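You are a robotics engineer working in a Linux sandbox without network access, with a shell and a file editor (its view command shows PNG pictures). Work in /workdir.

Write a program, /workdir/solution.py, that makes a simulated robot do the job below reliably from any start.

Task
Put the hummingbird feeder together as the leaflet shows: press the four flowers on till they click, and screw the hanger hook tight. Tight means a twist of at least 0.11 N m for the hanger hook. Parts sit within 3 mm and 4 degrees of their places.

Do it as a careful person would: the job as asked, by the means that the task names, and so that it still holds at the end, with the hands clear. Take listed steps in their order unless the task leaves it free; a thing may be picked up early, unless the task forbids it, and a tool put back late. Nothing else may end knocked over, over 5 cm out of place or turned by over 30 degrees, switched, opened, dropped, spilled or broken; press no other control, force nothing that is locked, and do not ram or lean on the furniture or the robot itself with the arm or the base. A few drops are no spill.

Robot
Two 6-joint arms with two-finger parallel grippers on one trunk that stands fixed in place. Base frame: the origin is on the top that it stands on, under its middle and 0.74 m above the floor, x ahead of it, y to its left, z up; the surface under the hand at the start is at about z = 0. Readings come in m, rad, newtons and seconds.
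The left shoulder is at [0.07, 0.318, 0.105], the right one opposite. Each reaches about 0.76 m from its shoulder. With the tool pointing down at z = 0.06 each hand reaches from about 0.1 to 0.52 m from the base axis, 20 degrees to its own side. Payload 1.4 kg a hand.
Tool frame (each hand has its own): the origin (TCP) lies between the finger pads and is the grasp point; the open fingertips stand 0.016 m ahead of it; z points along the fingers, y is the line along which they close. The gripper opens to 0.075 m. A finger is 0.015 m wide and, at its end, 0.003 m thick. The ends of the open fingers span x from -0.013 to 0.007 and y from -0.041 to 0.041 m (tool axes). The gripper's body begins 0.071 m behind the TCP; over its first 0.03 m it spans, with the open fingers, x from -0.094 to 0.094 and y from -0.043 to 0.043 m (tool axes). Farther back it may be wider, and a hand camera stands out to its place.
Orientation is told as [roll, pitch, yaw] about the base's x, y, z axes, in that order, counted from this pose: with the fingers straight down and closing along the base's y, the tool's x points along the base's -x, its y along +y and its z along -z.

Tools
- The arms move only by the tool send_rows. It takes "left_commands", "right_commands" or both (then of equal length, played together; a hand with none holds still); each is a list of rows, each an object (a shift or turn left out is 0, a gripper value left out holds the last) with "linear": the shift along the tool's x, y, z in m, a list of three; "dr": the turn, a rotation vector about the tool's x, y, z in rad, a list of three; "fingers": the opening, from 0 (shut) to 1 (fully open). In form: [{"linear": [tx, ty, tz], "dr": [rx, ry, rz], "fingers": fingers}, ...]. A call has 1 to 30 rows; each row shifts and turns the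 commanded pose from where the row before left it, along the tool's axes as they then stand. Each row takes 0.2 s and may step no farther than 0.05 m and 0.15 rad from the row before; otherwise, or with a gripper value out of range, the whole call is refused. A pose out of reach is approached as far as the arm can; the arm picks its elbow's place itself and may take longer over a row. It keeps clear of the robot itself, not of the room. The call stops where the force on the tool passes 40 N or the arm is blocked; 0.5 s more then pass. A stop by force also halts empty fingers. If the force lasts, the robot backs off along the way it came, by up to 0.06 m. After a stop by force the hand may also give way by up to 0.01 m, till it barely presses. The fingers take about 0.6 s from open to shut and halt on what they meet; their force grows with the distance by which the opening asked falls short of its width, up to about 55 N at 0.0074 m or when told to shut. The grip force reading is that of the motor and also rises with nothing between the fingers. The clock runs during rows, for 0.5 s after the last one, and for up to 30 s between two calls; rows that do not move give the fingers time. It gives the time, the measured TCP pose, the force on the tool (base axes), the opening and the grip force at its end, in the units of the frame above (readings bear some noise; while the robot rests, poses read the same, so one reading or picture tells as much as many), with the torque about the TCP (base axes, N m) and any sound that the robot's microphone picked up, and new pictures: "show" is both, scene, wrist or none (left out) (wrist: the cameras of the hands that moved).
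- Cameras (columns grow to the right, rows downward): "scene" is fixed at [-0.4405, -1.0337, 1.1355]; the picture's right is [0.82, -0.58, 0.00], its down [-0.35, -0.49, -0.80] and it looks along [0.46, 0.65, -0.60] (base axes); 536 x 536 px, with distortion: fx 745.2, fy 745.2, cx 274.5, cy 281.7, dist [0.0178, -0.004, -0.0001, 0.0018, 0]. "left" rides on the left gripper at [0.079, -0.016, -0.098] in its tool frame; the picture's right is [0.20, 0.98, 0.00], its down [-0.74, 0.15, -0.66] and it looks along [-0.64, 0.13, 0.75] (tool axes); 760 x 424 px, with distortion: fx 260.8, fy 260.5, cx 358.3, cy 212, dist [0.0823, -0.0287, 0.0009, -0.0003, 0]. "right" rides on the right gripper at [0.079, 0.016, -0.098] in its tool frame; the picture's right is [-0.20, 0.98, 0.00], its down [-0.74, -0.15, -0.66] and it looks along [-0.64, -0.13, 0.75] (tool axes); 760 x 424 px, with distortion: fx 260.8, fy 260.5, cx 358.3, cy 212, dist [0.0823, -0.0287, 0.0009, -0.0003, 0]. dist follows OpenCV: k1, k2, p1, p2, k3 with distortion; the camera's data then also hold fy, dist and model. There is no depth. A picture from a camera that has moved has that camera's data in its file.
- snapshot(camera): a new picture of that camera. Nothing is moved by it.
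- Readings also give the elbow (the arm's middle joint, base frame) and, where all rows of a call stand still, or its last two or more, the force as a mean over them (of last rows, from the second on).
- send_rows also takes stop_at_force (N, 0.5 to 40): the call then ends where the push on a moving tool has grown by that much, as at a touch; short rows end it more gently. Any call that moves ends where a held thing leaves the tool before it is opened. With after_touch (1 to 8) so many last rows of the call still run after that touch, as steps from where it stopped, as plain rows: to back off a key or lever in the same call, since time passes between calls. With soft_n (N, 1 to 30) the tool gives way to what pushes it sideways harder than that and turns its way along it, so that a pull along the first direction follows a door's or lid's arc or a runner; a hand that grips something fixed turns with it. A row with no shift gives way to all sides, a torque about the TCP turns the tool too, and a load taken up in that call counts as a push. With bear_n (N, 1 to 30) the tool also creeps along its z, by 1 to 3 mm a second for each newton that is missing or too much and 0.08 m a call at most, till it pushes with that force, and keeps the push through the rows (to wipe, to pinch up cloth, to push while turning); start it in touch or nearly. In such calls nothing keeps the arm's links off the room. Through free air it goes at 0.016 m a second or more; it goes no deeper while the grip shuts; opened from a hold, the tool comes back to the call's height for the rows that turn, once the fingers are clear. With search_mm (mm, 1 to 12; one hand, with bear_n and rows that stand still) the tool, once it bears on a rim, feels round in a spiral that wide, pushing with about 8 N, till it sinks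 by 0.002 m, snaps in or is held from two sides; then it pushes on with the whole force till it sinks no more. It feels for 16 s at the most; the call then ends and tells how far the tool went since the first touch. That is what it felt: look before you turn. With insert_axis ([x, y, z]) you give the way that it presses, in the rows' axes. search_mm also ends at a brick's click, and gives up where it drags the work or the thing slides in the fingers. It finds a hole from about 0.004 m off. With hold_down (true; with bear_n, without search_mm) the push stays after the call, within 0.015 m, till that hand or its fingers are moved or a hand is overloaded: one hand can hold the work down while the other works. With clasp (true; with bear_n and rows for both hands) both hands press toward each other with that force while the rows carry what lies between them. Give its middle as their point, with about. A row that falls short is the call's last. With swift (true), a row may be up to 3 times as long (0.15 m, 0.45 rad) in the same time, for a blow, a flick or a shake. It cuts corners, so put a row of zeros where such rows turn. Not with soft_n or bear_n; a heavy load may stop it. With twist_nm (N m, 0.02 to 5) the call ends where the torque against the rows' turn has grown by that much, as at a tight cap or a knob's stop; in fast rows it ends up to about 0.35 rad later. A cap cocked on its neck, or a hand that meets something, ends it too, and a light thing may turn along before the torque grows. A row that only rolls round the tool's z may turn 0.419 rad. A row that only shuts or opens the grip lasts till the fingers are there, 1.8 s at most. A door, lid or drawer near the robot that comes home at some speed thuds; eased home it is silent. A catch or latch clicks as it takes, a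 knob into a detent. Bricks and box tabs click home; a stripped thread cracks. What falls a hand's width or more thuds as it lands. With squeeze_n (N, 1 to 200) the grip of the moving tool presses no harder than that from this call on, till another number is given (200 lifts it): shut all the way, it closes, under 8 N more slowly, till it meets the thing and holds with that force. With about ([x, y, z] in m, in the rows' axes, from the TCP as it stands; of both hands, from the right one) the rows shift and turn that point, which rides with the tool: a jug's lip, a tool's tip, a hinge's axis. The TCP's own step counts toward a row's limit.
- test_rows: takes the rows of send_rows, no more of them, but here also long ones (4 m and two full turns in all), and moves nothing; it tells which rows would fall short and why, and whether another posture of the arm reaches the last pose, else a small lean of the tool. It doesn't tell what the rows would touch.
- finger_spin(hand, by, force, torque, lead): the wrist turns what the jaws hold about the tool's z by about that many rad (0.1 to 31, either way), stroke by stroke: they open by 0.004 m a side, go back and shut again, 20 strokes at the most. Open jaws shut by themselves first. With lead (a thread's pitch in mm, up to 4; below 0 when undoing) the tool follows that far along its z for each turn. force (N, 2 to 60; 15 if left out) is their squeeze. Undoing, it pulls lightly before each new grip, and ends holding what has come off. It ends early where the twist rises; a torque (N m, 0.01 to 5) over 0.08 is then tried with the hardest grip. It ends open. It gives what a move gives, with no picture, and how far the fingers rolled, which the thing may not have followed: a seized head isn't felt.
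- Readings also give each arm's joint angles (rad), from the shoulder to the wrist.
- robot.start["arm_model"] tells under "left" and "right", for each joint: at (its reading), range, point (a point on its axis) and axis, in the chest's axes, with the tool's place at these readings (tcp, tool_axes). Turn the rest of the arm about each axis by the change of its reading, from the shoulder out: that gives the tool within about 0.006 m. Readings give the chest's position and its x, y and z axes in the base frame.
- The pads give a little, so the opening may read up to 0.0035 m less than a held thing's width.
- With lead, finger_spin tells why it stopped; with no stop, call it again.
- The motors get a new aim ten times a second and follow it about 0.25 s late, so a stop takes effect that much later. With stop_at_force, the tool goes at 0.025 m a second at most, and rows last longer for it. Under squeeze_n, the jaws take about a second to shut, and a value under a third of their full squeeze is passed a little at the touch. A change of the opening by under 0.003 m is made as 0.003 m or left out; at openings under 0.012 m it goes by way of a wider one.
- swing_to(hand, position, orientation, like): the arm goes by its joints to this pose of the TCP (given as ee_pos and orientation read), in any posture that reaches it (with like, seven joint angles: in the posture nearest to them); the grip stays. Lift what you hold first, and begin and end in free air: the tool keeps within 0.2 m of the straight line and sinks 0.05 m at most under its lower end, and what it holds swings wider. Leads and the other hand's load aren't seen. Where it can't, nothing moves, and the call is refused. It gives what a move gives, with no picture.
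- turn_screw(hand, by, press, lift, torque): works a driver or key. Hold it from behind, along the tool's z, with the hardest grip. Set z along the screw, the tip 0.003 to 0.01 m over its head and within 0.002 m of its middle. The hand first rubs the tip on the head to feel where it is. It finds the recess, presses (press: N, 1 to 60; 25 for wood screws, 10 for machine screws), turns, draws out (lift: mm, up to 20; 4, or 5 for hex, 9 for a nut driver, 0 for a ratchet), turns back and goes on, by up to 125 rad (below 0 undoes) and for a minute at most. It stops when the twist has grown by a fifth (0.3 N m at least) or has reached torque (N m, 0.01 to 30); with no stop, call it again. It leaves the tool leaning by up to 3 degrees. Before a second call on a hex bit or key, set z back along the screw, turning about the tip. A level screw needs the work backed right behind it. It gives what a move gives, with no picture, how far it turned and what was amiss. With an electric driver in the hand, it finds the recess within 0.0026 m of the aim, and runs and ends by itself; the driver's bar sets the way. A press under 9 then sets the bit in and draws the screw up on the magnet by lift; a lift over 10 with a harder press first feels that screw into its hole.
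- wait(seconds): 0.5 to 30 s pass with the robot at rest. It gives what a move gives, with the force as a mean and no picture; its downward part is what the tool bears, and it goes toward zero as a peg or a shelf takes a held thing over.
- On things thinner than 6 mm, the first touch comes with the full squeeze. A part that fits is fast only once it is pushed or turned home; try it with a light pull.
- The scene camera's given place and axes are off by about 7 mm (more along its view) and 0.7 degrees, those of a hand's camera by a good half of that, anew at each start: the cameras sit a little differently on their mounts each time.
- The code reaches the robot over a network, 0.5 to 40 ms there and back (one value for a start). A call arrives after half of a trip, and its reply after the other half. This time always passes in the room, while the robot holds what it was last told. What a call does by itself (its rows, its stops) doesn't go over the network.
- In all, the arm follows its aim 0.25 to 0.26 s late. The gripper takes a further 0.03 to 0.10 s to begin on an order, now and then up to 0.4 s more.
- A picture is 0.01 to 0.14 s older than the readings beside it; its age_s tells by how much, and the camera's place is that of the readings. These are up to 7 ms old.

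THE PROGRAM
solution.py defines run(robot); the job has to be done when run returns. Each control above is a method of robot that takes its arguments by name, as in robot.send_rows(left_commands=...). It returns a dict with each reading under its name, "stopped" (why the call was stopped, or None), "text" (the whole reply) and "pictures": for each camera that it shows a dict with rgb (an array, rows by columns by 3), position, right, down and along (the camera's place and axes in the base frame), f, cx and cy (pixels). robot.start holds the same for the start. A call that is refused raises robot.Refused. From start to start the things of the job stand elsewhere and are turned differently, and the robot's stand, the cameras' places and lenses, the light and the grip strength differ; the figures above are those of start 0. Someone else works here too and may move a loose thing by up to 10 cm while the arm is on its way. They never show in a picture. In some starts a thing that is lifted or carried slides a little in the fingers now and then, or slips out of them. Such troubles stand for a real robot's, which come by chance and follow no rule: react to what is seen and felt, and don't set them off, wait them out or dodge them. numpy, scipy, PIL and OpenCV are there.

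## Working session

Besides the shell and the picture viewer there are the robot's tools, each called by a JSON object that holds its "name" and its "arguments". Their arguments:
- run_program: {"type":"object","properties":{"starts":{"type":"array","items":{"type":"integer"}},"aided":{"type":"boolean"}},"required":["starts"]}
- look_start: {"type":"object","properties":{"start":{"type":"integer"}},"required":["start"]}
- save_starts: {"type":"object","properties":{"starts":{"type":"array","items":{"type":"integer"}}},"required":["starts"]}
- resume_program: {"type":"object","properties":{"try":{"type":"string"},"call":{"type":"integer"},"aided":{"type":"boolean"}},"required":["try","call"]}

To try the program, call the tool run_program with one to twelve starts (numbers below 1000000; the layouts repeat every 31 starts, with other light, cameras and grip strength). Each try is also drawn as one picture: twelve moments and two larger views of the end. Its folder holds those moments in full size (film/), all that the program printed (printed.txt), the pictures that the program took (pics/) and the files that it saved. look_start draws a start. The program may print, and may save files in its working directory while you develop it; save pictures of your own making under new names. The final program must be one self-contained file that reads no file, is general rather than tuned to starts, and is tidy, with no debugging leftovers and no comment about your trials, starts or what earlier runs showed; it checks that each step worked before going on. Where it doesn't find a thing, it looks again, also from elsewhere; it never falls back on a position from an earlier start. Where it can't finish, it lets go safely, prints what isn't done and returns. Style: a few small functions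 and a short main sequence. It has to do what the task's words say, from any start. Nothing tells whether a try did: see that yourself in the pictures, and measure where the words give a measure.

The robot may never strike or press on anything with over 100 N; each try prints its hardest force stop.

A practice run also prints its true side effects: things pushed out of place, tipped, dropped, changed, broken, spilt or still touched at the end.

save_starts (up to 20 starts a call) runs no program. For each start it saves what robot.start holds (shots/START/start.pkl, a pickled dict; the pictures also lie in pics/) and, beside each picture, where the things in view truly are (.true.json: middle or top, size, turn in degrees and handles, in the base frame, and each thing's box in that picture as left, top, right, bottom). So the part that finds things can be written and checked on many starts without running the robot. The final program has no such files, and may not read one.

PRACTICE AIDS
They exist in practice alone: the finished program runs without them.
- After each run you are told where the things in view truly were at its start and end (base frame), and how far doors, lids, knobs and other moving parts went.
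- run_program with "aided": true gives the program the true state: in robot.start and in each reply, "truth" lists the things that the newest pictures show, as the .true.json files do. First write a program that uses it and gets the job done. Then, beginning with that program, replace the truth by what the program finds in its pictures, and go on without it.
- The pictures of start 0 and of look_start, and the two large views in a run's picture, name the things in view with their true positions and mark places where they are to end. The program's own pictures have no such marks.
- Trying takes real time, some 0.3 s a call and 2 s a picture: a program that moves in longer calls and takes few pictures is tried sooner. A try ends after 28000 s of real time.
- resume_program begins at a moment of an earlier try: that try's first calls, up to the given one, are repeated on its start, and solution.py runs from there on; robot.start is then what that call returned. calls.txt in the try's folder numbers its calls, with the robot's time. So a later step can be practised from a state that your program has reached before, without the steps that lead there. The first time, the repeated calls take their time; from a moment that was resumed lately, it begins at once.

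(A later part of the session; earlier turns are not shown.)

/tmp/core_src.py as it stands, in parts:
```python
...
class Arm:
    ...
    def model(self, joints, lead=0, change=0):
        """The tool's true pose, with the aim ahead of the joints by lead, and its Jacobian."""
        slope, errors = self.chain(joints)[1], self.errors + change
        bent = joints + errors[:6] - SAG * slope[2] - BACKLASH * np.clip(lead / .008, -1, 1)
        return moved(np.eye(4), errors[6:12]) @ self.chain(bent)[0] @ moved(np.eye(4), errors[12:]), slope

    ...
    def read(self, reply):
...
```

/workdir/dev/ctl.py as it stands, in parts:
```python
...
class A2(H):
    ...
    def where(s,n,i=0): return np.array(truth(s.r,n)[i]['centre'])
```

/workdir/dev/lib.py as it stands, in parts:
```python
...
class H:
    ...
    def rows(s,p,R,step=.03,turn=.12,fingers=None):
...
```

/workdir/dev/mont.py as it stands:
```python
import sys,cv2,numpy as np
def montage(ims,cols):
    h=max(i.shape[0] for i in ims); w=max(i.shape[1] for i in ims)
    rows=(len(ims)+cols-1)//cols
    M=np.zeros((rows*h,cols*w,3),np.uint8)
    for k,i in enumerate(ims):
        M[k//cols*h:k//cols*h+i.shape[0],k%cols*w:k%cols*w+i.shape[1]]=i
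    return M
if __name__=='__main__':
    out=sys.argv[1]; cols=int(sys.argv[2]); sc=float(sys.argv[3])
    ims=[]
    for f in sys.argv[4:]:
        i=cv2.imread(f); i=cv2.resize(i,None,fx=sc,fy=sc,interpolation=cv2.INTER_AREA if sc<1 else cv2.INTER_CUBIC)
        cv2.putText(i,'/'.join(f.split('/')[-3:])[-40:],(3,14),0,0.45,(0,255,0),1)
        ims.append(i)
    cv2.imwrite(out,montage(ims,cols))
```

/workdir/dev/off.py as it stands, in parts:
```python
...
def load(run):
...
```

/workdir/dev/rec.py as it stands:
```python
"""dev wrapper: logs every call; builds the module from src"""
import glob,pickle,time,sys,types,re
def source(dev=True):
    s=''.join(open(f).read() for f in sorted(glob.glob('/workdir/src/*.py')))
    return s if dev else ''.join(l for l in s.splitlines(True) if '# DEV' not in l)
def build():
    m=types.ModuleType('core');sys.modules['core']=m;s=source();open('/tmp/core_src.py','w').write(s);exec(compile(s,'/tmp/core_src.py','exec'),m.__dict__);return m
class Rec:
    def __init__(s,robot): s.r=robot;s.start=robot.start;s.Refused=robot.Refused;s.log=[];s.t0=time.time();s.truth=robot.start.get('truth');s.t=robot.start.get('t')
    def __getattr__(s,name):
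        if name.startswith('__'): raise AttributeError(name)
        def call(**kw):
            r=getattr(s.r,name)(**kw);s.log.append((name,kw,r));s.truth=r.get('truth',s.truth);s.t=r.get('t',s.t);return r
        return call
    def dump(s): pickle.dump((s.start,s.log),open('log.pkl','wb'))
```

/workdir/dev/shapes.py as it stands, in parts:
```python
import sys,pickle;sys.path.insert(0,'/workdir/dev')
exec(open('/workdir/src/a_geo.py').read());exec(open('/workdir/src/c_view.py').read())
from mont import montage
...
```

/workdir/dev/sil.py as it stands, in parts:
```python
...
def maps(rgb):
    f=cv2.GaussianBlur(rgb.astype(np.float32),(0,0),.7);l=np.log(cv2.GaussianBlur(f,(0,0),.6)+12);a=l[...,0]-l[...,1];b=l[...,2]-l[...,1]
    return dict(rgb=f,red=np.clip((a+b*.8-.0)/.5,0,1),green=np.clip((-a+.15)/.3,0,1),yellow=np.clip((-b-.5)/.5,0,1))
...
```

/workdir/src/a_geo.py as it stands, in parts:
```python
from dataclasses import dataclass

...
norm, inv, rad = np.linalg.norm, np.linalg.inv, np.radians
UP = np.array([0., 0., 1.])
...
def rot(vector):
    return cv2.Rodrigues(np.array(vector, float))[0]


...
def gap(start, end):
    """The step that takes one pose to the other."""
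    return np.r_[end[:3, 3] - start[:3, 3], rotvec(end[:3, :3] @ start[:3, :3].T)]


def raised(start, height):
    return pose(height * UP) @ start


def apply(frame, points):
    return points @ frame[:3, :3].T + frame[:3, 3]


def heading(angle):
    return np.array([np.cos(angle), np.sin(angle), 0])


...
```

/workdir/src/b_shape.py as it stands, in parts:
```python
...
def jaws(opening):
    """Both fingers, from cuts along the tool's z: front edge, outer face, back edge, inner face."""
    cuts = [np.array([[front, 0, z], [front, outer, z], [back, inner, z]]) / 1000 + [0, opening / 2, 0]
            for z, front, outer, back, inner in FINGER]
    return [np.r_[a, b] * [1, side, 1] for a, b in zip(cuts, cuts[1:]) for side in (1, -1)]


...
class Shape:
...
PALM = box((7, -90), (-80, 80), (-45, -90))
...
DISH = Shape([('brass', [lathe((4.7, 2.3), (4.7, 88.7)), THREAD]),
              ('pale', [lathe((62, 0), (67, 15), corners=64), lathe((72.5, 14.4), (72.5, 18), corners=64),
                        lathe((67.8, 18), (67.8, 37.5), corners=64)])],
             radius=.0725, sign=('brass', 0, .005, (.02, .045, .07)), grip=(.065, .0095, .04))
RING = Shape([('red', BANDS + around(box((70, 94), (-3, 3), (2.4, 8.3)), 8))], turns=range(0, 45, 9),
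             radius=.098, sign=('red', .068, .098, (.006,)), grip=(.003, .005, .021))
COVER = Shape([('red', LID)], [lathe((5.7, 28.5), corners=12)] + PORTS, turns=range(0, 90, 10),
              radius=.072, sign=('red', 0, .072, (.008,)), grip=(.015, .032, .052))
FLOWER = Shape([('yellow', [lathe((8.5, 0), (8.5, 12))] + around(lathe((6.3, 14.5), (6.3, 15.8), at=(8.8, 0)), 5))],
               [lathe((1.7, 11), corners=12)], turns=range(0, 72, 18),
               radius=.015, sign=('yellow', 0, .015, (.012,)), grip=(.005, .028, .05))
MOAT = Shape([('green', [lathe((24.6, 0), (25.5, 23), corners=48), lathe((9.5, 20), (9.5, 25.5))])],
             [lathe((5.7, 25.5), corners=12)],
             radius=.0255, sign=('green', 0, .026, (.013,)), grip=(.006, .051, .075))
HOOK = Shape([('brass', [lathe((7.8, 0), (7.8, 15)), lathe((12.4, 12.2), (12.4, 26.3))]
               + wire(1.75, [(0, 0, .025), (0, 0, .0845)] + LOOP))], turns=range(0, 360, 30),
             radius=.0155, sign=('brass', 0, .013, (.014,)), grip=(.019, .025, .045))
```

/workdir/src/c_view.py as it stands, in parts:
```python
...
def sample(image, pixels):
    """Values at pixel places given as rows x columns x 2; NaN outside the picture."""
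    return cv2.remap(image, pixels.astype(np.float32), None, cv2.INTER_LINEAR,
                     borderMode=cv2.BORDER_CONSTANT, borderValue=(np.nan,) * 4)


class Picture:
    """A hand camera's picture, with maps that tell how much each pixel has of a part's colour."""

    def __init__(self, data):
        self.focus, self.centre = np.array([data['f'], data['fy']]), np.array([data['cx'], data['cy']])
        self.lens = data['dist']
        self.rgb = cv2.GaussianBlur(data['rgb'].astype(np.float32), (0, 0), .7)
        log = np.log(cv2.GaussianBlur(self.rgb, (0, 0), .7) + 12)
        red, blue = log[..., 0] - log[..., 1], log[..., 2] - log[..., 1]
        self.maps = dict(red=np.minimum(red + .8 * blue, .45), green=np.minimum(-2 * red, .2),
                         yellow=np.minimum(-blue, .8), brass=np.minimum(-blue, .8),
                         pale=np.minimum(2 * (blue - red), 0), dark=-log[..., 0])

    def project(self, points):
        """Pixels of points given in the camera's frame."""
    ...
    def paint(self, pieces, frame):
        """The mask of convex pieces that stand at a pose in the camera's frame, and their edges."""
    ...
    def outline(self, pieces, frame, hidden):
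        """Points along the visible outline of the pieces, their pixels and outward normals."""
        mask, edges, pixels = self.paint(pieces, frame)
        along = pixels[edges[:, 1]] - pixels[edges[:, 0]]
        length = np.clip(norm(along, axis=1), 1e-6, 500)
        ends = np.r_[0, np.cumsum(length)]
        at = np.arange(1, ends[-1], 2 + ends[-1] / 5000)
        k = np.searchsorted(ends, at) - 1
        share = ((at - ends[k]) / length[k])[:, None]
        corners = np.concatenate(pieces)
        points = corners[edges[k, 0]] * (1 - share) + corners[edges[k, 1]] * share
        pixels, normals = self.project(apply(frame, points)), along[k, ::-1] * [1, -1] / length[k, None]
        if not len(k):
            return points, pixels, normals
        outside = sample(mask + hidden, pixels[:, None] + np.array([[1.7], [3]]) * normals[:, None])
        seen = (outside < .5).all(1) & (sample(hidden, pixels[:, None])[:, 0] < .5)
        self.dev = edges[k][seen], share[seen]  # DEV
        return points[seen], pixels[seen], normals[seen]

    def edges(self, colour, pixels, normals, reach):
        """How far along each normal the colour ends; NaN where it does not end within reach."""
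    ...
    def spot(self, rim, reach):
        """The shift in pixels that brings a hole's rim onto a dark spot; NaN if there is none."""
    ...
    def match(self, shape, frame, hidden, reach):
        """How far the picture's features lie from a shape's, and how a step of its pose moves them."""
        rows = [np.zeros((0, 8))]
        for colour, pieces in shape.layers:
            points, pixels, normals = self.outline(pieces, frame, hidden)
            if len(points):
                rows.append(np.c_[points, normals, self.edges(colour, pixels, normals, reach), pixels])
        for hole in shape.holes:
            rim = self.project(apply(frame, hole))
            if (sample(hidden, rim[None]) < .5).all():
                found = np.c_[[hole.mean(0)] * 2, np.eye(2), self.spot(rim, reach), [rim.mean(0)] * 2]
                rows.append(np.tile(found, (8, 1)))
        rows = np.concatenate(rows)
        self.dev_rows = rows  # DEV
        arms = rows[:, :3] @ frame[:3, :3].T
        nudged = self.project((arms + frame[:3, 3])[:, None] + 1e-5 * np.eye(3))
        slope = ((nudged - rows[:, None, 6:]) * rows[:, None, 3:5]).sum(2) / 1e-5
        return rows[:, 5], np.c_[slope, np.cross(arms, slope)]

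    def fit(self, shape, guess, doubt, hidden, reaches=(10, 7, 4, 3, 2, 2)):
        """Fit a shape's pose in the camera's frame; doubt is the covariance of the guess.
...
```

View /workdir/dev/a.png

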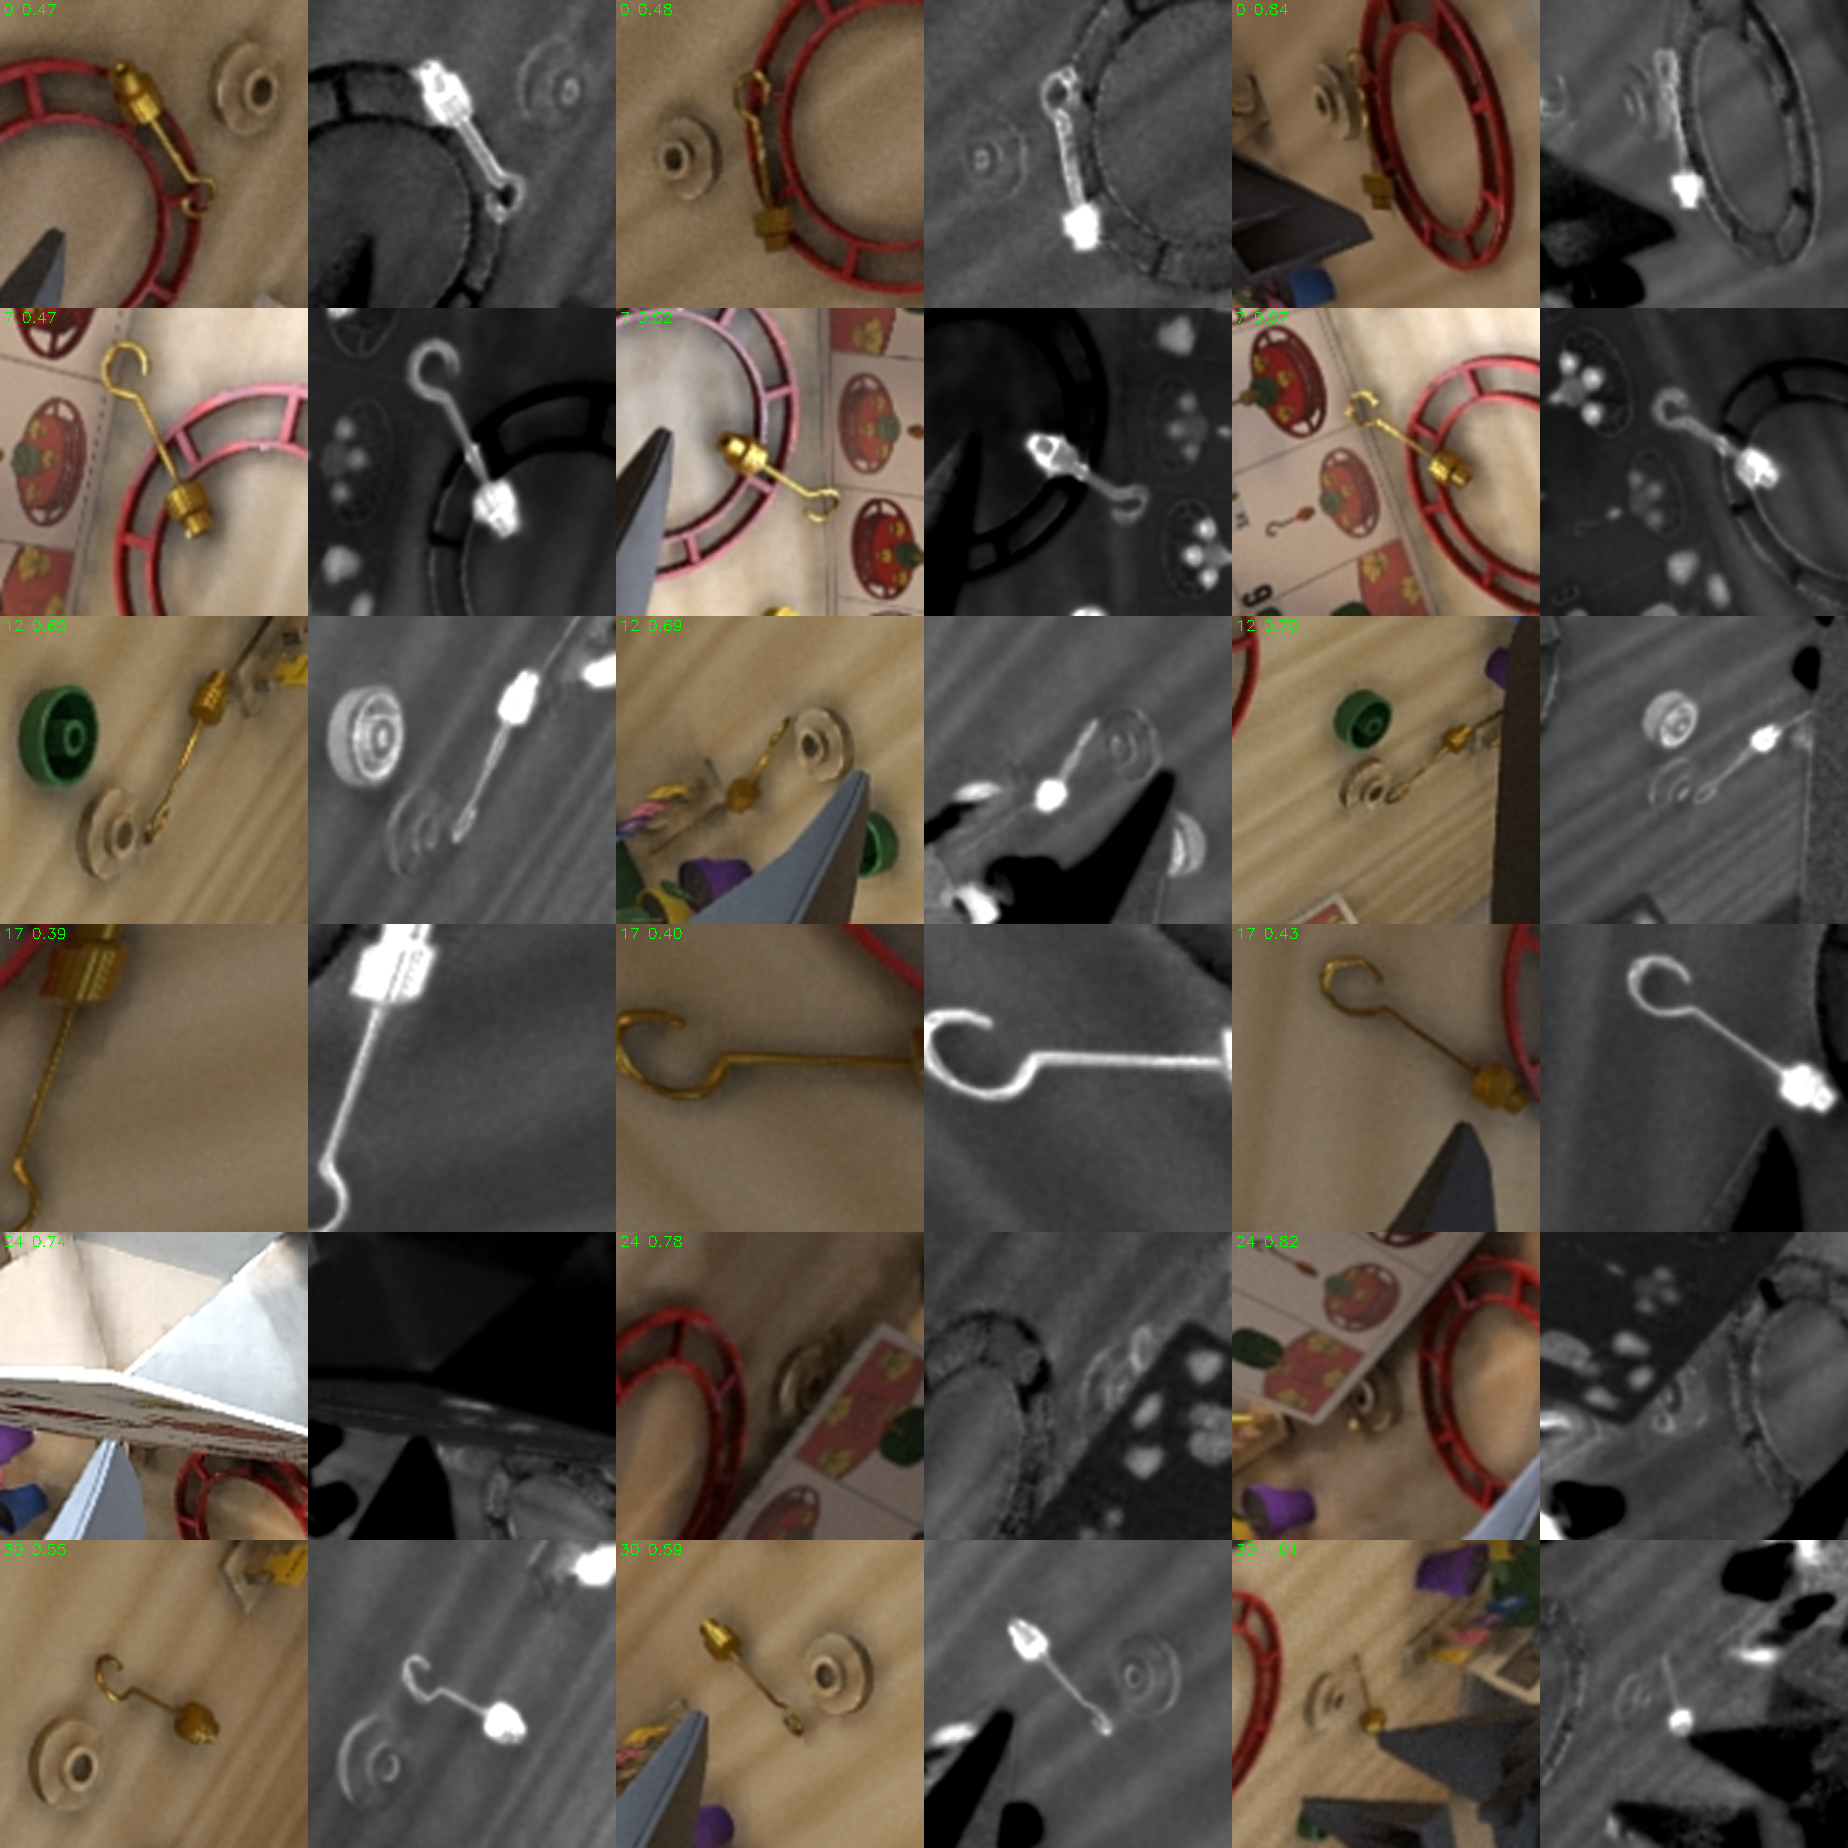

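```bash
cd /workdir && python - <<'E'
s=open('src/c_view.py').read()
s=s.replace('''        for colour, pieces in shape.layers:
            points, pixels, normals = self.outline(pieces, frame, hidden)
            if len(points):
                rows.append(np.c_[points, normals, self.edges(colour, pixels, normals, reach), pixels])
        for hole in shape.holes:
            rim = self.project(apply(frame, hole))
            if (sample(hidden, rim[None]) < .5).all():
                found = np.c_[[hole.mean(0)] * 2, np.eye(2), self.spot(rim, reach), [rim.mean(0)] * 2]
                rows.append(np.tile(found, (8, 1)))
''','''        for hole in shape.holes:
            rim = self.project(apply(frame, hole))
            if (sample(hidden, rim[None]) < .5).all() and np.ptp(rim, axis=0).max() > 3:
                found = np.c_[[hole.mean(0)] * 2, np.eye(2), self.spot(rim, reach), [rim.mean(0)] * 2]
                rows.append(np.tile(found, (8, 1)))
        for colour, pieces in shape.layers:
            points, pixels, normals, mask = self.outline(pieces, frame, hidden)
            hidden = hidden + grown(mask, 2)
            if len(points):
                rows.append(np.c_[points, normals, self.edges(colour, pixels, normals, reach), pixels])
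''')
s=s.replace('''"""Points along the visible outline of the pieces, their pixels and outward normals."""''','''"""Points along the visible outline of the pieces, their pixels and outward normals, and the mask."""''')
s=s.replace("            return points, pixels, normals\n","            return points, pixels, normals, mask\n").replace("return points[seen], pixels[seen], normals[seen]\n","return points[seen], pixels[seen], normals[seen], mask\n")
s=s.replace('''class Picture:''','''def grown(mask, pixels):
    return cv2.dilate(mask, np.ones((2 * pixels + 1,) * 2))


class Picture:''')
s=s.replace("yellow=np.minimum(-blue, .8), brass=np.minimum(-blue, .8),","yellow=np.minimum(-blue, .8),")
open('src/c_view.py','w').write(s)
s=open('src/b_shape.py').read().replace("'brass'","'yellow'")
open('src/b_shape.py','w').write(s)
E
cat > src/e_scene.py <<'E'
# ---------------------------------------------------------------- finding things

CELL = .003
GRID = np.stack(np.meshgrid(np.arange(-.2, .9, CELL), np.arange(-.9, .9, CELL), [0], indexing='ij'), -1)[:, :, 0]


def spread(frame, shifts, turns):
    """The covariance of a pose that may be shifted along and turned about a frame's axes."""
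    axes = np.kron(np.eye(2), frame[:3, :3])
    return axes @ np.diag(np.r_[shifts, turns] ** 2) @ axes.T


def annulus_mean(plan, inner, outer):
    """Each cell's mean over a ring round it; NaN where less than half of that ring is seen."""
    steps = np.arange(-int(outer / CELL), int(outer / CELL) + 1) * CELL
    radius = np.hypot(steps, steps[:, None])
    kernel = np.float32((radius >= inner) & (radius <= outer))
    total, seen = (cv2.filter2D(np.float32(x), -1, kernel / kernel.sum(), borderType=cv2.BORDER_CONSTANT)
                   for x in (np.nan_to_num(plan), np.isfinite(plan)))
    return total / np.where(seen > .55, seen, np.nan)


class Sighting:
    """A shape's pose as one picture showed it; it moves along as the arm's errors are learnt."""

    def __init__(self, view, frame, share, information):
        self.arm, self.joints, self.lead = view.arm, view.joints, view.lead
        self.frame, self.share, self.range = frame, share, norm(frame[:3, 3])
        axes = np.kron(np.eye(2), view.eye[:3, :3])
        self.doubt = axes @ inv(information + 100 * np.eye(6)) @ axes.T

    def pose(self, change=0):
        return self.arm.model(self.joints, self.lead, change)[0] @ self.arm.mount @ self.frame

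    @cached_property
    def slope(self):
        now = self.pose()
        return np.transpose([gap(now, self.pose(change)) for change in 1e-4 * np.eye(len(ERRORS))]) / 1e-4


class View(Picture):
    """A picture together with the posture of the arm that took it."""

    def __init__(self, arm, data):
        super().__init__(data)
        self.data, self.arm, self.opening = data, arm, arm.opening
        self.joints, self.lead = arm.joints, arm.aim - arm.joints

    @property
    def eye(self):
        return self.arm.model(self.joints, self.lead)[0] @ self.arm.mount

    @cached_property
    def hidden(self):
        return grown(self.paint(jaws(self.opening) + [PALM], inv(self.arm.mount))[0], 3)

    def plan(self, image, height):
        """An image as seen from above on a level plane; NaN where it is hidden or seen too flatly."""
        eye, plan = self.eye, np.full(GRID.shape[:2], np.nan, np.float32)
        near = norm(GRID[..., :2] - eye[:2, 3], axis=2) < 2.2 * (eye[2, 3] - height)
        points = apply(inv(eye), GRID[near] + height * UP)
        pixels = np.full(plan.shape + (2,), -9.)
        pixels[near] = np.where(points[:, 2:] > .02, self.project(points), -9)
        return sample(np.where(self.hidden, np.nan, image), pixels)

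    def search(self, shape):
        """Sightings of all that looks like this shape lying on the table."""
        colour, inner, outer, heights = shape.sign
        plans = [self.plan(self.maps[colour], height) for height in heights]
        score = np.nan_to_num(np.min([annulus_mean(plan, inner, outer)
                                      - annulus_mean(plan, outer + .006, 1.2 * outer + .015) for plan in plans], 0))
        peaks = (score > .06) & (score == grown(score, int(max(outer, .015) / CELL)))
        guesses = [pose(GRID[x, y]) for x, y in np.argwhere(peaks)[np.argsort(-score[peaks])[:8]]]
        if shape is HOOK:
            guesses = [lying(plans[0], guess) for guess in guesses]
        return [self.locate(shape, guess, .015, .05) for guess in guesses]

    def locate(self, shape, guess, shift, turn, turns=None, reach=8):
        """The best fit of a shape near a pose that may be off by so much."""
        eye = self.eye
        frame = inv(eye) @ guess
        doubt = spread(frame, [shift] * 3, [turn, turn, .3])
        frame, share, information = self.fit(shape, frame, doubt, self.hidden, (reach, .7 * reach, 4))
        if share > .25:
            fits = [self.fit(shape, frame @ pose(axes=rot(rad(angle) * UP)), doubt, self.hidden, (5, 3, 2, 2))
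                    for angle in turns or shape.turns]
            frame, share, information = max(fits, key=lambda fit: fit[1])
        return Sighting(self, frame, share, information)


def lying(plan, nut):
    """The hook's pose, from the place of its nut and the way in which the plan shows a thin line."""
    def ridge(angle):
        line = nut[:3, 3] + np.arange(.016, .064, CELL)[:, None] * heading(angle)
        cells = (line + np.array([0, -.008, .008])[:, None, None] * heading(angle + np.pi / 2) - GRID[0, 0]) / CELL
        middle, left, right = sample(plan, cells[..., 1::-1])
        return np.clip(np.nan_to_num(middle - np.maximum(left, right)), -.1, .1).mean()

    along = heading(max(rad(np.arange(0, 360, 3)), key=ridge))
    return pose(nut[:3, 3] + .013 * UP - .016 * along, np.c_[np.cross(UP, along), UP, along])
E
sed -i 's/^from dataclasses import dataclass/from dataclasses import dataclass\nfrom functools import cached_property/' src/a_geo.py
cat >> src/e_scene.py <<'E'


def find_mount(views):
    """Where the camera sits on the hand, from the open fingers in the mean of some pictures."""
    picture = Picture({**views[0].data, 'rgb': np.mean([view.data['rgb'] for view in views], 0)})
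    frame, lever = inv(MOUNTS[views[0].arm.hand]), np.eye(6)
    lever[:3, 3:] = np.cross(np.eye(3), frame[:3, 3]).T
    doubt = lever @ spread(np.eye(4), (.003, .003, .006), [.005] * 3) @ lever.T
    fits = [picture.fit(Shape([('dark', jaws(views[0].opening))]), raised(frame, depth), doubt,
                        picture.paint([PALM], frame)[0], (16, 12, 8, 5, 3, 2, 2)) for depth in (-.007, 0, .007)]
    print('mount', [round(float(f[1]), 2) for f in fits])  # DEV
    return inv(max(fits, key=lambda fit: fit[1])[0])


def calibrate(arms, tracks):
    """Fit the arms' errors so that the sightings in each track agree and stand level on the table."""
    count = len(ERRORS)
    prior = np.r_[np.tile(ERRORS, len(arms)), np.ones(2 * len(tracks))] ** -2
    for _ in range(2):
        misses, slopes = [], []
        for k, track in enumerate(tracks):
            poses = [sighting.pose() for sighting in track]
            middle = np.mean(poses, 0)[:3, 3] * [1, 1, 0]
            for sighting, found in zip(track, poses):
                slope, first = np.zeros((5, len(prior))), count * arms.index(sighting.arm)
                slope[:, first:first + count] = sighting.slope[:5]
                slope[[0, 1], count * len(arms) + 2 * k + np.arange(2)] = -1
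                noise = np.diag(np.repeat([.0003 + .003 * sighting.range, .004], [3, 2]) ** 2)
                white = inv(np.linalg.cholesky(sighting.doubt[:5, :5] + noise))
                misses.append(white @ np.r_[found[:3, 3] - middle, np.cross(UP, found[:3, 2])[:2]])
                slopes.append(white @ slope)
        if not misses:
            return
        misses, slopes = np.array(misses), np.array(slopes)
        drift, weight = np.r_[np.ravel([arm.errors for arm in arms]), np.zeros(2 * len(tracks))], np.ones(len(misses))
        for scale in (30, 15, 8, 5, 3, 3, 3, 3):
            weighted = (slopes * weight[:, None, None]).reshape(-1, len(prior)).T
            step = -np.linalg.solve(weighted @ slopes.reshape(-1, len(prior)) + np.diag(prior),
                                    weighted @ misses.ravel() + prior * drift)
            weight = 1 / (1 + ((misses + slopes @ step) ** 2).sum(1) / scale ** 2)
        for arm, change in zip(arms, step[:count * len(arms)].reshape(-1, count)):
            arm.errors = arm.errors + change
    return norm(misses + slopes @ step, axis=1)  # DEV
E
cat > dev/t1.py <<'E'
from off import *
SH={'nectar dish':DISH,'perch ring':RING,'feeder cover':COVER,'ant moat':MOAT,'feeder flower':FLOWER,'hanger hook':HOOK}
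def views(run):
    arms,shots,truth=load(run);V=[]
    for a,d,q,aim,dq in shots:
        a.joints,a.aim=q,aim;V.append(View(a,d))
    for a in arms.values(): a.mount=find_mount([v for v in V if v.arm is a])
    return arms,V,truth
if __name__=='__main__':
  for s in sys.argv[1:]:
    arms,V,truth=views(f'runs/008_start{s}')
    for name,sh in SH.items():
        t0=time.time();S=[x for v in V for x in v.search(sh)];T=[np.array(t['centre']) for t in truth if t['name']==name];good=[];bad=[]
        for x in S:
            W=x.pose();p=apply(W,np.array([0,0,.058*(sh is HOOK)]));e=min(norm((p-t)[:2]) for t in T)
            (good if e<.06 else bad).append((x.share,x.range,e,W[2,3]))
        print(s,name,'%.1fs'%(time.time()-t0),len(S));print('   good',' '.join('%.2f@%.2f'%g[:2] for g in sorted(good)[::-1][:22]));print('   bad ',' '.join('%.2f@%.2f'%g[:2] for g in sorted(bad)[::-1][:8]))
E
python dev/t1.py 0 7
```

```text
mount [0.99, 0.99, 0.99]
mount [0.98, 0.97, 0.98]
0 nectar dish 2.4s 103
   good 0.96@0.48 0.96@0.44 0.94@0.51 0.91@0.42 0.91@0.60 0.88@0.66
   bad  0.38@0.77 0.37@0.66 0.31@0.63 0.25@0.80 0.24@0.60 0.22@0.78 0.22@0.45 0.21@0.64
0 perch ring 2.4s 51
   good 0.89@0.45 0.87@0.86 0.80@0.77 0.77@0.80 0.73@0.46 0.14@0.52
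   bad  0.36@0.68 0.29@0.86 0.23@0.79 0.21@0.59 0.21@0.92 0.20@0.79 0.20@0.86 0.19@0.76
0 feeder cover 2.8s 64
   good 1.00@0.59 1.00@0.56 0.98@0.50 0.97@0.58 0.96@0.50 0.93@0.57 0.90@0.67 0.00@0.67
   bad  0.99@0.78 0.88@0.71 0.82@0.83 0.67@0.92 0.58@0.68 0.55@0.82 0.55@0.90 0.55@0.80
0 ant moat 1.6s 128
   good 0.99@0.38 0.98@0.68 0.89@0.42 0.89@0.42 0.85@0.64 0.45@0.75
   bad  0.49@0.95 0.46@0.59 0.46@0.58 0.45@0.85 0.44@0.67 0.43@0.78 0.43@0.73 0.43@0.69
0 feeder flower 2.1s 128
   good 1.00@0.41 1.00@0.40 1.00@0.39 1.00@0.37 0.99@0.37 0.98@0.39 0.98@0.43 0.98@0.43 0.98@0.40 0.97@0.41 0.93@0.41 0.89@0.41 0.88@0.38 0.88@0.45 0.75@0.41 0.75@0.41 0.68@0.49 0.65@0.53 0.65@0.50 0.60@0.55 0.57@0.58 0.55@0.58
   bad  0.57@0.47 0.55@0.54 0.50@0.53 0.47@0.85 0.42@0.64 0.42@0.63 0.42@0.50 0.42@0.46
0 hanger hook 3.8s 128
   good 0.80@0.87 0.66@0.49 0.64@0.45 0.36@0.86
   bad  0.54@0.76 0.52@0.62 0.51@0.54 0.50@0.67 0.48@0.69 0.46@0.90 0.45@0.81 0.45@0.70
mount [0.99, 0.99, 0.99]
mount [0.98, 0.99, 0.99]
7 nectar dish 2.4s 102
   good 0.91@0.42 0.89@0.46 0.86@0.48 0.81@0.54 0.80@0.49 0.78@0.54 0.78@0.47 0.71@0.45 0.64@0.52
   bad  0.41@0.75 0.38@0.74 0.29@0.56 0.28@0.49 0.25@0.51 0.25@0.53 0.25@0.52 0.25@0.55
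7 perch ring 2.6s 57
   good 0.92@0.68 0.89@0.63 0.87@0.45 0.80@0.68 0.57@0.47 0.13@0.43 0.08@0.43 0.05@0.60
   bad  0.42@0.74 0.33@0.76 0.21@0.78 0.20@0.66 0.20@0.73 0.19@0.80 0.17@0.55 0.17@0.89
7 feeder cover 3.4s 78
   good 1.00@0.70 1.00@0.43 1.00@0.41 0.98@0.40 0.98@0.61 0.88@0.53 0.78@0.47 0.06@0.60
   bad  1.00@0.82 0.94@0.76 0.83@0.76 0.64@0.68 0.57@0.83 0.55@0.79 0.51@0.71 0.48@0.61
7 ant moat 1.7s 128
   good 0.91@0.54 0.88@0.43 0.84@0.48 0.78@0.42 0.49@0.42
   bad  0.62@0.44 0.57@0.50 0.52@0.69 0.50@0.59 0.49@0.61 0.48@0.51 0.47@0.65 0.46@0.57
7 feeder flower 2.3s 128
   good 0.99@0.37 0.94@0.42 0.93@0.48 0.88@0.43 0.85@0.41 0.72@0.46 0.68@0.49 0.68@0.46 0.62@0.52 0.62@0.47 0.60@0.42 0.57@0.60 0.55@0.60 0.55@0.59 0.55@0.55 0.55@0.54 0.53@0.55 0.50@0.57 0.47@0.60 0.47@0.52 0.45@0.58 0.45@0.54
   bad  0.65@0.47 0.60@0.46 0.51@0.39 0.50@0.56 0.50@0.55 0.50@0.50 0.47@0.46 0.42@0.56
7 hanger hook 3.3s 128
   good 0.76@0.47 0.72@0.65 0.69@0.54 0.65@0.49 0.40@0.60
   bad  0.60@0.72 0.60@0.72 0.55@0.54 0.55@0.62 0.55@0.73 0.54@0.84 0.53@0.77 0.49@0.80
```

```bash
cd /workdir && python - <<'E'
s=open('src/e_scene.py').read()
s=s.replace('''            frame, share, information = max(fits, key=lambda fit: fit[1])
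        return Sighting(self, frame, share, information)
''','''            frame, share, information = max(fits, key=lambda fit: fit[1])
        self.dev_c = self.contrast(shape, frame)  # DEV
        x = Sighting(self, frame, share * np.clip(self.contrast(shape, frame) / .15, 0, 1), information)
        x.c, x.s, x.view = self.dev_c, share, self  # DEV
        return x

    def contrast(self, shape, frame):
        """How much more of its colour the picture has on a shape than round it."""
        colour, pieces = shape.layers[0]
        mask = self.paint(pieces, frame)[0]
        inside, outside = (self.maps[colour][part > self.hidden] for part in (mask, grown(mask, 6) - grown(mask, 2)))
        return np.percentile(inside, 35) - np.median(outside) if min(len(inside), len(outside)) > 15 else 0
''')
open('src/e_scene.py','w').write(s)
s=open('dev/t1.py').read()
s=s.replace("(x.share,x.range,e,W[2,3])","(x.share,x.range,x.c,W[2,3]*1e3)").replace("'%.2f@%.2f'%g[:2]","'%.2f@%.2f/%.2f/%.0f'%g").replace("[:22]","[:12]").replace("[:8]","[:5]")
open('dev/t1.py','w').write(s)
E
python dev/t1.py 0 7 12 17 24 30
```

```text
mount [0.99, 0.99, 0.99]
mount [0.98, 0.97, 0.98]
0 nectar dish 2.9s 103
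   good 0.96@0.48/0.29/-5 0.96@0.44/0.27/-2 0.94@0.51/0.25/3 0.91@0.42/0.40/-2 0.91@0.60/0.43/-5 0.88@0.66/0.28/-11
   bad  0.38@0.77/0.17/-3 0.37@0.66/0.19/-9 0.25@0.80/0.16/7 0.22@0.78/0.18/11 0.19@0.54/0.22/-6
0 perch ring 3.0s 51
   good 0.89@0.45/0.46/3 0.87@0.86/0.35/-11 0.80@0.77/0.47/-3 0.77@0.80/0.47/3 0.73@0.46/0.45/-1 0.01@0.52/0.01/-1
   bad  0.10@0.86/0.05/-14 0.04@0.79/0.03/9 0.02@0.74/0.01/6 0.01@0.79/0.01/15 0.01@0.56/0.01/-3
0 feeder cover 3.1s 64
   good 1.00@0.59/0.45/-1 1.00@0.56/0.43/0 0.98@0.50/0.44/-3 0.97@0.58/0.47/6 0.96@0.50/0.42/-14 0.93@0.57/0.45/3 0.90@0.67/0.47/3 0.00@0.67/0.02/-1
   bad  0.88@0.71/0.25/8 0.67@0.92/0.17/28 0.58@0.78/0.09/21 0.55@0.80/0.44/-1 0.46@0.83/0.08/-3
0 ant moat 2.0s 128
   good 0.99@0.38/0.42/11 0.98@0.68/0.51/-16 0.89@0.42/0.42/-1 0.89@0.42/0.44/-0 0.85@0.64/0.53/7 0.45@0.75/0.51/-7
   bad  0.46@0.58/0.29/-17 0.38@0.45/0.16/14 0.37@0.65/0.16/-8 0.31@0.84/0.59/-10 0.30@0.67/0.33/-1
0 feeder flower 2.6s 128
   good 1.00@0.41/0.51/12 1.00@0.40/0.55/22 1.00@0.39/0.55/25 1.00@0.37/0.57/27 0.99@0.37/0.58/25 0.98@0.39/0.54/22 0.98@0.43/0.41/9 0.98@0.43/0.58/16 0.98@0.40/0.54/27 0.97@0.41/0.47/23 0.93@0.41/0.38/16 0.89@0.41/0.57/11
   bad  0.57@0.47/0.49/-7 0.55@0.54/0.22/-13 0.50@0.53/0.21/-16 0.47@0.85/0.43/3 0.42@0.64/0.52/-4
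0 hanger hook 4.1s 128
   good 0.80@0.87/0.23/16 0.66@0.49/0.27/9 0.64@0.45/0.29/2 0.14@0.86/0.06/8
   bad  0.54@0.76/0.18/2 0.52@0.62/0.40/8 0.51@0.54/0.39/5 0.48@0.69/0.15/18 0.47@0.67/0.14/12
mount [0.99, 0.99, 0.99]
mount [0.98, 0.99, 0.99]
7 nectar dish 2.7s 102
   good 0.91@0.42/0.37/-9 0.89@0.46/0.40/15 0.86@0.48/0.35/-1 0.81@0.54/0.30/-6 0.80@0.49/0.32/-20 0.78@0.54/0.29/2 0.78@0.47/0.38/2 0.71@0.45/0.17/-10 0.64@0.52/0.25/-16
   bad  0.29@0.75/0.11/6 0.28@0.49/0.25/4 0.25@0.51/0.27/-8 0.24@0.55/0.16/-13 0.23@0.46/0.15/15
7 perch ring 2.9s 57
   good 0.92@0.68/0.42/24 0.89@0.63/0.46/17 0.87@0.45/0.39/-0 0.80@0.68/0.46/34 0.57@0.47/0.26/-1 0.00@0.60/-0.00/-3 0.00@0.43/-0.01/-3 0.00@0.43/-0.00/-15
   bad  0.20@0.73/0.17/-5 0.07@0.80/0.05/-10 0.05@0.74/0.02/-14 0.02@0.78/0.01/2 0.01@0.66/0.01/-4
7 feeder cover 3.5s 78
   good 1.00@0.70/0.50/4 1.00@0.43/0.46/16 1.00@0.41/0.46/18 0.98@0.40/0.46/12 0.98@0.61/0.50/-3 0.88@0.53/0.46/-9 0.78@0.47/0.44/-8 0.03@0.60/0.07/2
   bad  0.94@0.76/0.26/-6 0.57@0.83/0.22/18 0.55@0.79/0.17/-6 0.51@0.82/0.08/21 0.42@0.76/0.08/5
7 ant moat 2.0s 128
   good 0.91@0.54/0.49/-4 0.88@0.43/0.38/3 0.84@0.48/0.50/2 0.78@0.42/0.34/-0 0.49@0.42/0.37/-3
   bad  0.62@0.44/0.29/16 0.57@0.50/0.26/16 0.49@0.61/0.21/-35 0.46@0.69/0.30/-24 0.36@0.74/0.18/-0
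7 feeder flower 2.5s 128
   good 0.99@0.37/0.51/42 0.94@0.42/0.40/28 0.93@0.48/0.63/5 0.88@0.43/0.40/22 0.85@0.41/0.39/23 0.72@0.46/0.62/14 0.68@0.49/0.50/-7 0.68@0.46/0.38/6 0.62@0.52/0.39/-6 0.62@0.47/0.44/15 0.60@0.42/0.58/17 0.57@0.60/0.47/5
   bad  0.65@0.47/0.54/-7 0.60@0.46/0.29/3 0.50@0.56/0.52/0 0.50@0.55/0.17/-14 0.50@0.50/0.40/-1
7 hanger hook 3.5s 128
   good 0.76@0.47/0.30/1 0.72@0.65/0.25/20 0.69@0.54/0.24/-4 0.65@0.49/0.31/3 0.34@0.60/0.13/11
   bad  0.60@0.72/0.19/11 0.55@0.54/0.29/4 0.55@0.62/0.32/2 0.55@0.73/0.20/7 0.53@0.77/0.20/11
mount [0.97, 0.95, 0.95]
mount [0.99, 0.99, 0.99]
12 nectar dish 2.5s 95
   good 0.97@0.47/0.29/4 0.95@0.55/0.35/-43 0.93@0.43/0.34/5 0.93@0.42/0.26/9 0.91@0.61/0.23/-28 0.89@0.61/0.25/-45
   bad  0.34@0.55/0.19/-10 0.23@0.43/0.18/17 0.19@0.53/0.15/-4 0.16@0.45/0.15/-0 0.16@0.50/0.22/0
12 perch ring 2.9s 48
   good 0.98@0.43/0.50/12 0.96@0.49/0.49/15 0.94@0.44/0.49/8 0.94@0.49/0.51/3
   bad  0.77@0.73/0.43/-20 0.48@0.69/0.24/-10 0.30@0.90/0.13/-14 0.20@0.88/0.12/-11 0.10@0.85/0.07/6
12 feeder cover 3.1s 71
   good 1.00@0.43/0.52/-12 1.00@0.43/0.53/-5 0.99@0.45/0.52/-9 0.94@0.41/0.53/-4 0.86@0.51/0.49/10 0.77@0.51/0.51/12 0.00@0.59/0.01/-0 0.00@0.43/-0.00/-0
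   bad  0.89@0.61/0.13/6 0.74@0.85/0.22/-5 0.72@0.86/0.25/3 0.65@0.91/0.48/9 0.49@0.65/0.11/14
12 ant moat 1.9s 125
   good 1.00@0.66/0.48/6 1.00@0.57/0.46/-1 0.60@0.91/0.18/-17 0.40@0.60/0.47/9
   bad  0.62@0.53/0.14/-20 0.49@0.97/0.29/-19 0.46@0.75/0.17/-4 0.39@0.61/0.89/5 0.38@0.82/0.22/3
12 feeder flower 2.5s 126
   good 1.00@0.45/0.54/-7 1.00@0.43/0.54/20 1.00@0.42/0.47/25 1.00@0.39/0.53/33 0.99@0.38/0.54/28 0.99@0.38/0.55/30 0.95@0.40/0.47/28 0.95@0.42/0.58/15 0.95@0.45/0.47/18 0.95@0.43/0.48/21 0.93@0.41/0.47/27 0.92@0.42/0.54/13
   bad  0.60@0.55/0.43/-17 0.55@0.69/0.51/3 0.42@0.53/0.46/3 0.40@0.94/0.27/-0 0.40@0.55/0.16/3
12 hanger hook 3.7s 126
   good 0.93@0.69/0.22/10 0.85@0.74/0.23/6 0.07@0.81/0.03/11 0.00@0.89/0.01/13
   bad  0.52@0.86/0.12/13 0.50@0.47/0.29/8 0.49@0.65/0.19/10 0.48@0.80/0.23/9 0.43@0.96/0.09/7
mount [0.99, 0.99, 1.0]
mount [0.99, 0.99, 0.99]
17 nectar dish 2.8s 119
   good 0.97@0.42/0.31/15 0.95@0.45/0.32/16 0.87@0.71/0.24/-17 0.85@0.70/0.24/-15 0.78@0.45/0.18/3
   bad  0.34@0.40/0.23/21 0.27@0.77/0.17/16 0.27@0.40/0.31/18 0.26@0.70/0.16/-17 0.23@0.82/0.12/6
17 perch ring 3.2s 70
   good 0.92@0.47/0.48/18 0.87@0.54/0.44/15 0.85@0.53/0.43/-10 0.85@0.47/0.44/22 0.74@0.59/0.35/-3 0.67@0.51/0.40/-13 0.00@0.44/-0.01/-5
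   bad  0.20@0.59/0.48/-7 0.01@0.87/0.02/-1 0.01@0.79/0.01/-3 0.00@0.62/0.01/3 0.00@0.69/0.01/-2
17 feeder cover 3.3s 100
   good 1.00@0.92/0.52/-6 0.84@0.58/0.49/-1 0.69@0.91/0.19/-15
   bad  0.70@0.86/0.24/7 0.38@0.86/0.25/-10 0.14@0.80/0.09/15 0.09@0.71/0.03/8 0.09@0.61/0.06/24
17 ant moat 2.0s 128
   good 1.00@0.65/0.54/-3 1.00@0.56/0.54/9 1.00@0.43/0.47/-5 1.00@0.41/0.48/2 0.92@0.41/0.48/-3 0.65@0.45/0.53/3 0.57@0.46/0.48/-2
   bad  1.00@0.74/0.38/-11 0.77@0.40/0.14/12 0.76@0.39/0.18/17 0.75@0.43/0.17/-1 0.71@0.94/0.56/19
17 feeder flower 2.8s 128
   good 1.00@0.41/0.55/25 1.00@0.39/0.48/25 1.00@0.39/0.41/31 1.00@0.38/0.56/34 0.98@0.39/0.47/28 0.97@0.46/0.36/2 0.97@0.41/0.56/27 0.97@0.43/0.48/16 0.95@0.40/0.56/22 0.95@0.40/0.54/32 0.93@0.39/0.56/18 0.87@0.44/0.57/5
   bad  0.71@0.40/0.26/34 0.62@0.45/0.23/14 0.61@0.45/0.44/-10 0.57@0.51/0.50/-10 0.55@0.49/0.55/-2
17 hanger hook 4.4s 128
   good 0.94@0.42/0.37/13 0.90@0.39/0.37/12 0.87@0.41/0.41/2 0.86@0.50/0.22/12 0.85@0.50/0.29/-3 0.84@0.43/0.23/27 0.82@0.47/0.22/33 0.66@0.56/0.14/14 0.61@0.56/0.12/5
   bad  0.72@0.72/0.23/12 0.60@0.88/0.25/9 0.59@0.82/0.19/6 0.56@0.86/0.27/5 0.50@0.75/0.21/12
mount [0.99, 0.99, 0.99]
mount [0.99, 0.99, 0.99]
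24 nectar dish 2.5s 95
   good 1.00@0.54/0.41/27 0.99@0.54/0.37/-1 0.98@0.45/0.36/21 0.95@0.46/0.31/16 0.93@0.51/0.33/16 0.83@0.62/0.24/-8 0.76@0.57/0.25/-11
   bad  0.33@0.53/0.24/1 0.33@0.80/0.18/16 0.29@0.64/0.18/9 0.29@0.46/0.30/4 0.23@0.67/0.18/1
24 perch ring 2.6s 50
   good 0.85@0.61/0.48/11 0.78@0.60/0.43/22 0.75@0.63/0.43/24 0.73@0.71/0.42/6 0.42@0.58/0.39/2
   bad  0.43@0.71/0.42/4 0.06@0.76/0.06/0 0.03@0.48/0.03/1 0.01@0.53/0.01/-20 0.01@0.86/0.00/-2
24 feeder cover 2.4s 58
   good 1.00@0.47/0.53/13 1.00@0.40/0.50/20 0.99@0.44/0.52/12 0.98@0.46/0.43/17 0.88@0.56/0.38/-11 0.84@0.50/0.44/6 0.83@0.45/0.44/3 0.63@0.41/0.50/12 0.00@0.42/0.02/-5
   bad  0.08@0.75/0.05/5 0.07@0.79/0.02/-11 0.06@0.54/0.06/7 0.06@0.73/0.04/1 0.05@0.64/0.04/3
24 ant moat 1.7s 128
   good 0.96@0.62/0.63/2 0.65@0.70/0.61/-8 0.00@0.80/-0.01/0
   bad  0.37@0.41/0.65/-7 0.36@0.89/0.26/17 0.32@0.54/0.28/23 0.30@0.59/0.16/14 0.29@0.44/0.11/7
24 feeder flower 2.2s 128
   good 1.00@0.40/0.45/22 1.00@0.39/0.61/17 1.00@0.39/0.60/38 0.98@0.47/0.59/32 0.94@0.37/0.43/22 0.91@0.41/0.54/7 0.89@0.40/0.52/9 0.88@0.43/0.33/6 0.78@0.47/0.58/32 0.78@0.42/0.57/29 0.72@0.48/0.57/28 0.72@0.47/0.60/16
   bad  0.36@0.55/0.13/-8 0.35@0.71/0.59/5 0.35@0.47/0.21/3 0.35@0.52/0.24/3 0.33@0.71/0.19/0
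24 hanger hook 3.1s 128
   good 0.06@0.91/0.02/15
   bad  0.78@0.63/0.47/24 0.76@0.69/0.16/15 0.68@0.91/0.20/25 0.68@0.72/0.17/24 0.61@0.85/0.20/15
mount [0.99, 0.99, 0.99]
mount [1.0, 1.0, 1.0]
30 nectar dish 2.7s 99
   good 0.90@0.57/0.34/-18 0.90@0.42/0.36/-5 0.88@0.43/0.28/-1 0.88@0.65/0.23/2 0.84@0.50/0.32/-5 0.82@0.63/0.23/-13
   bad  0.38@0.76/0.18/5 0.32@0.66/0.22/-3 0.30@0.82/0.25/-5 0.26@0.43/0.25/23 0.25@0.56/0.20/9
30 perch ring 2.8s 50
   good 0.97@0.43/0.48/4 0.89@0.41/0.46/0 0.88@0.74/0.46/-16 0.85@0.77/0.44/-27 0.81@0.45/0.43/1 0.37@0.46/0.15/23
   bad  0.29@0.64/0.47/-11 0.03@0.80/0.02/10 0.01@0.84/0.01/-5 0.01@0.94/0.01/-7 0.01@0.69/0.01/1
30 feeder cover 3.1s 69
   good 1.00@0.56/0.48/3 1.00@0.51/0.48/-8 0.98@0.57/0.39/-1 0.98@0.63/0.48/-3 0.97@0.67/0.47/3 0.95@0.65/0.34/2 0.90@0.54/0.44/-2 0.01@0.51/0.01/-26
   bad  0.64@0.77/0.15/-1 0.53@0.79/0.10/21 0.51@0.85/0.10/-6 0.49@0.90/0.13/19 0.34@0.82/0.11/10
30 ant moat 1.7s 128
   good 1.00@0.61/0.55/-14 0.75@0.56/0.56/9 0.68@0.67/0.56/-14
   bad  0.52@0.60/0.26/-29 0.51@0.81/0.67/5 0.43@0.52/0.28/-12 0.35@0.67/0.18/-6 0.30@0.62/0.80/12
30 feeder flower 2.3s 128
   good 1.00@0.41/0.56/21 1.00@0.41/0.55/26 1.00@0.38/0.55/36 0.99@0.39/0.54/33 0.97@0.39/0.54/24 0.97@0.37/0.56/27 0.97@0.44/0.50/14 0.90@0.42/0.46/18 0.82@0.45/0.51/7 0.82@0.40/0.56/10 0.80@0.46/0.46/16 0.80@0.41/0.43/10
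   bad  0.55@0.55/0.21/-15 0.50@0.46/0.22/2 0.47@0.92/0.31/6 0.47@0.61/0.41/-3 0.47@0.41/0.16/26
30 hanger hook 3.7s 128
   good 0.82@0.59/0.20/7 0.82@0.62/0.15/9
   bad  0.53@0.65/0.32/12 0.53@0.59/0.43/5 0.52@0.75/0.14/8 0.51@0.43/0.42/24 0.49@0.65/0.14/13
```

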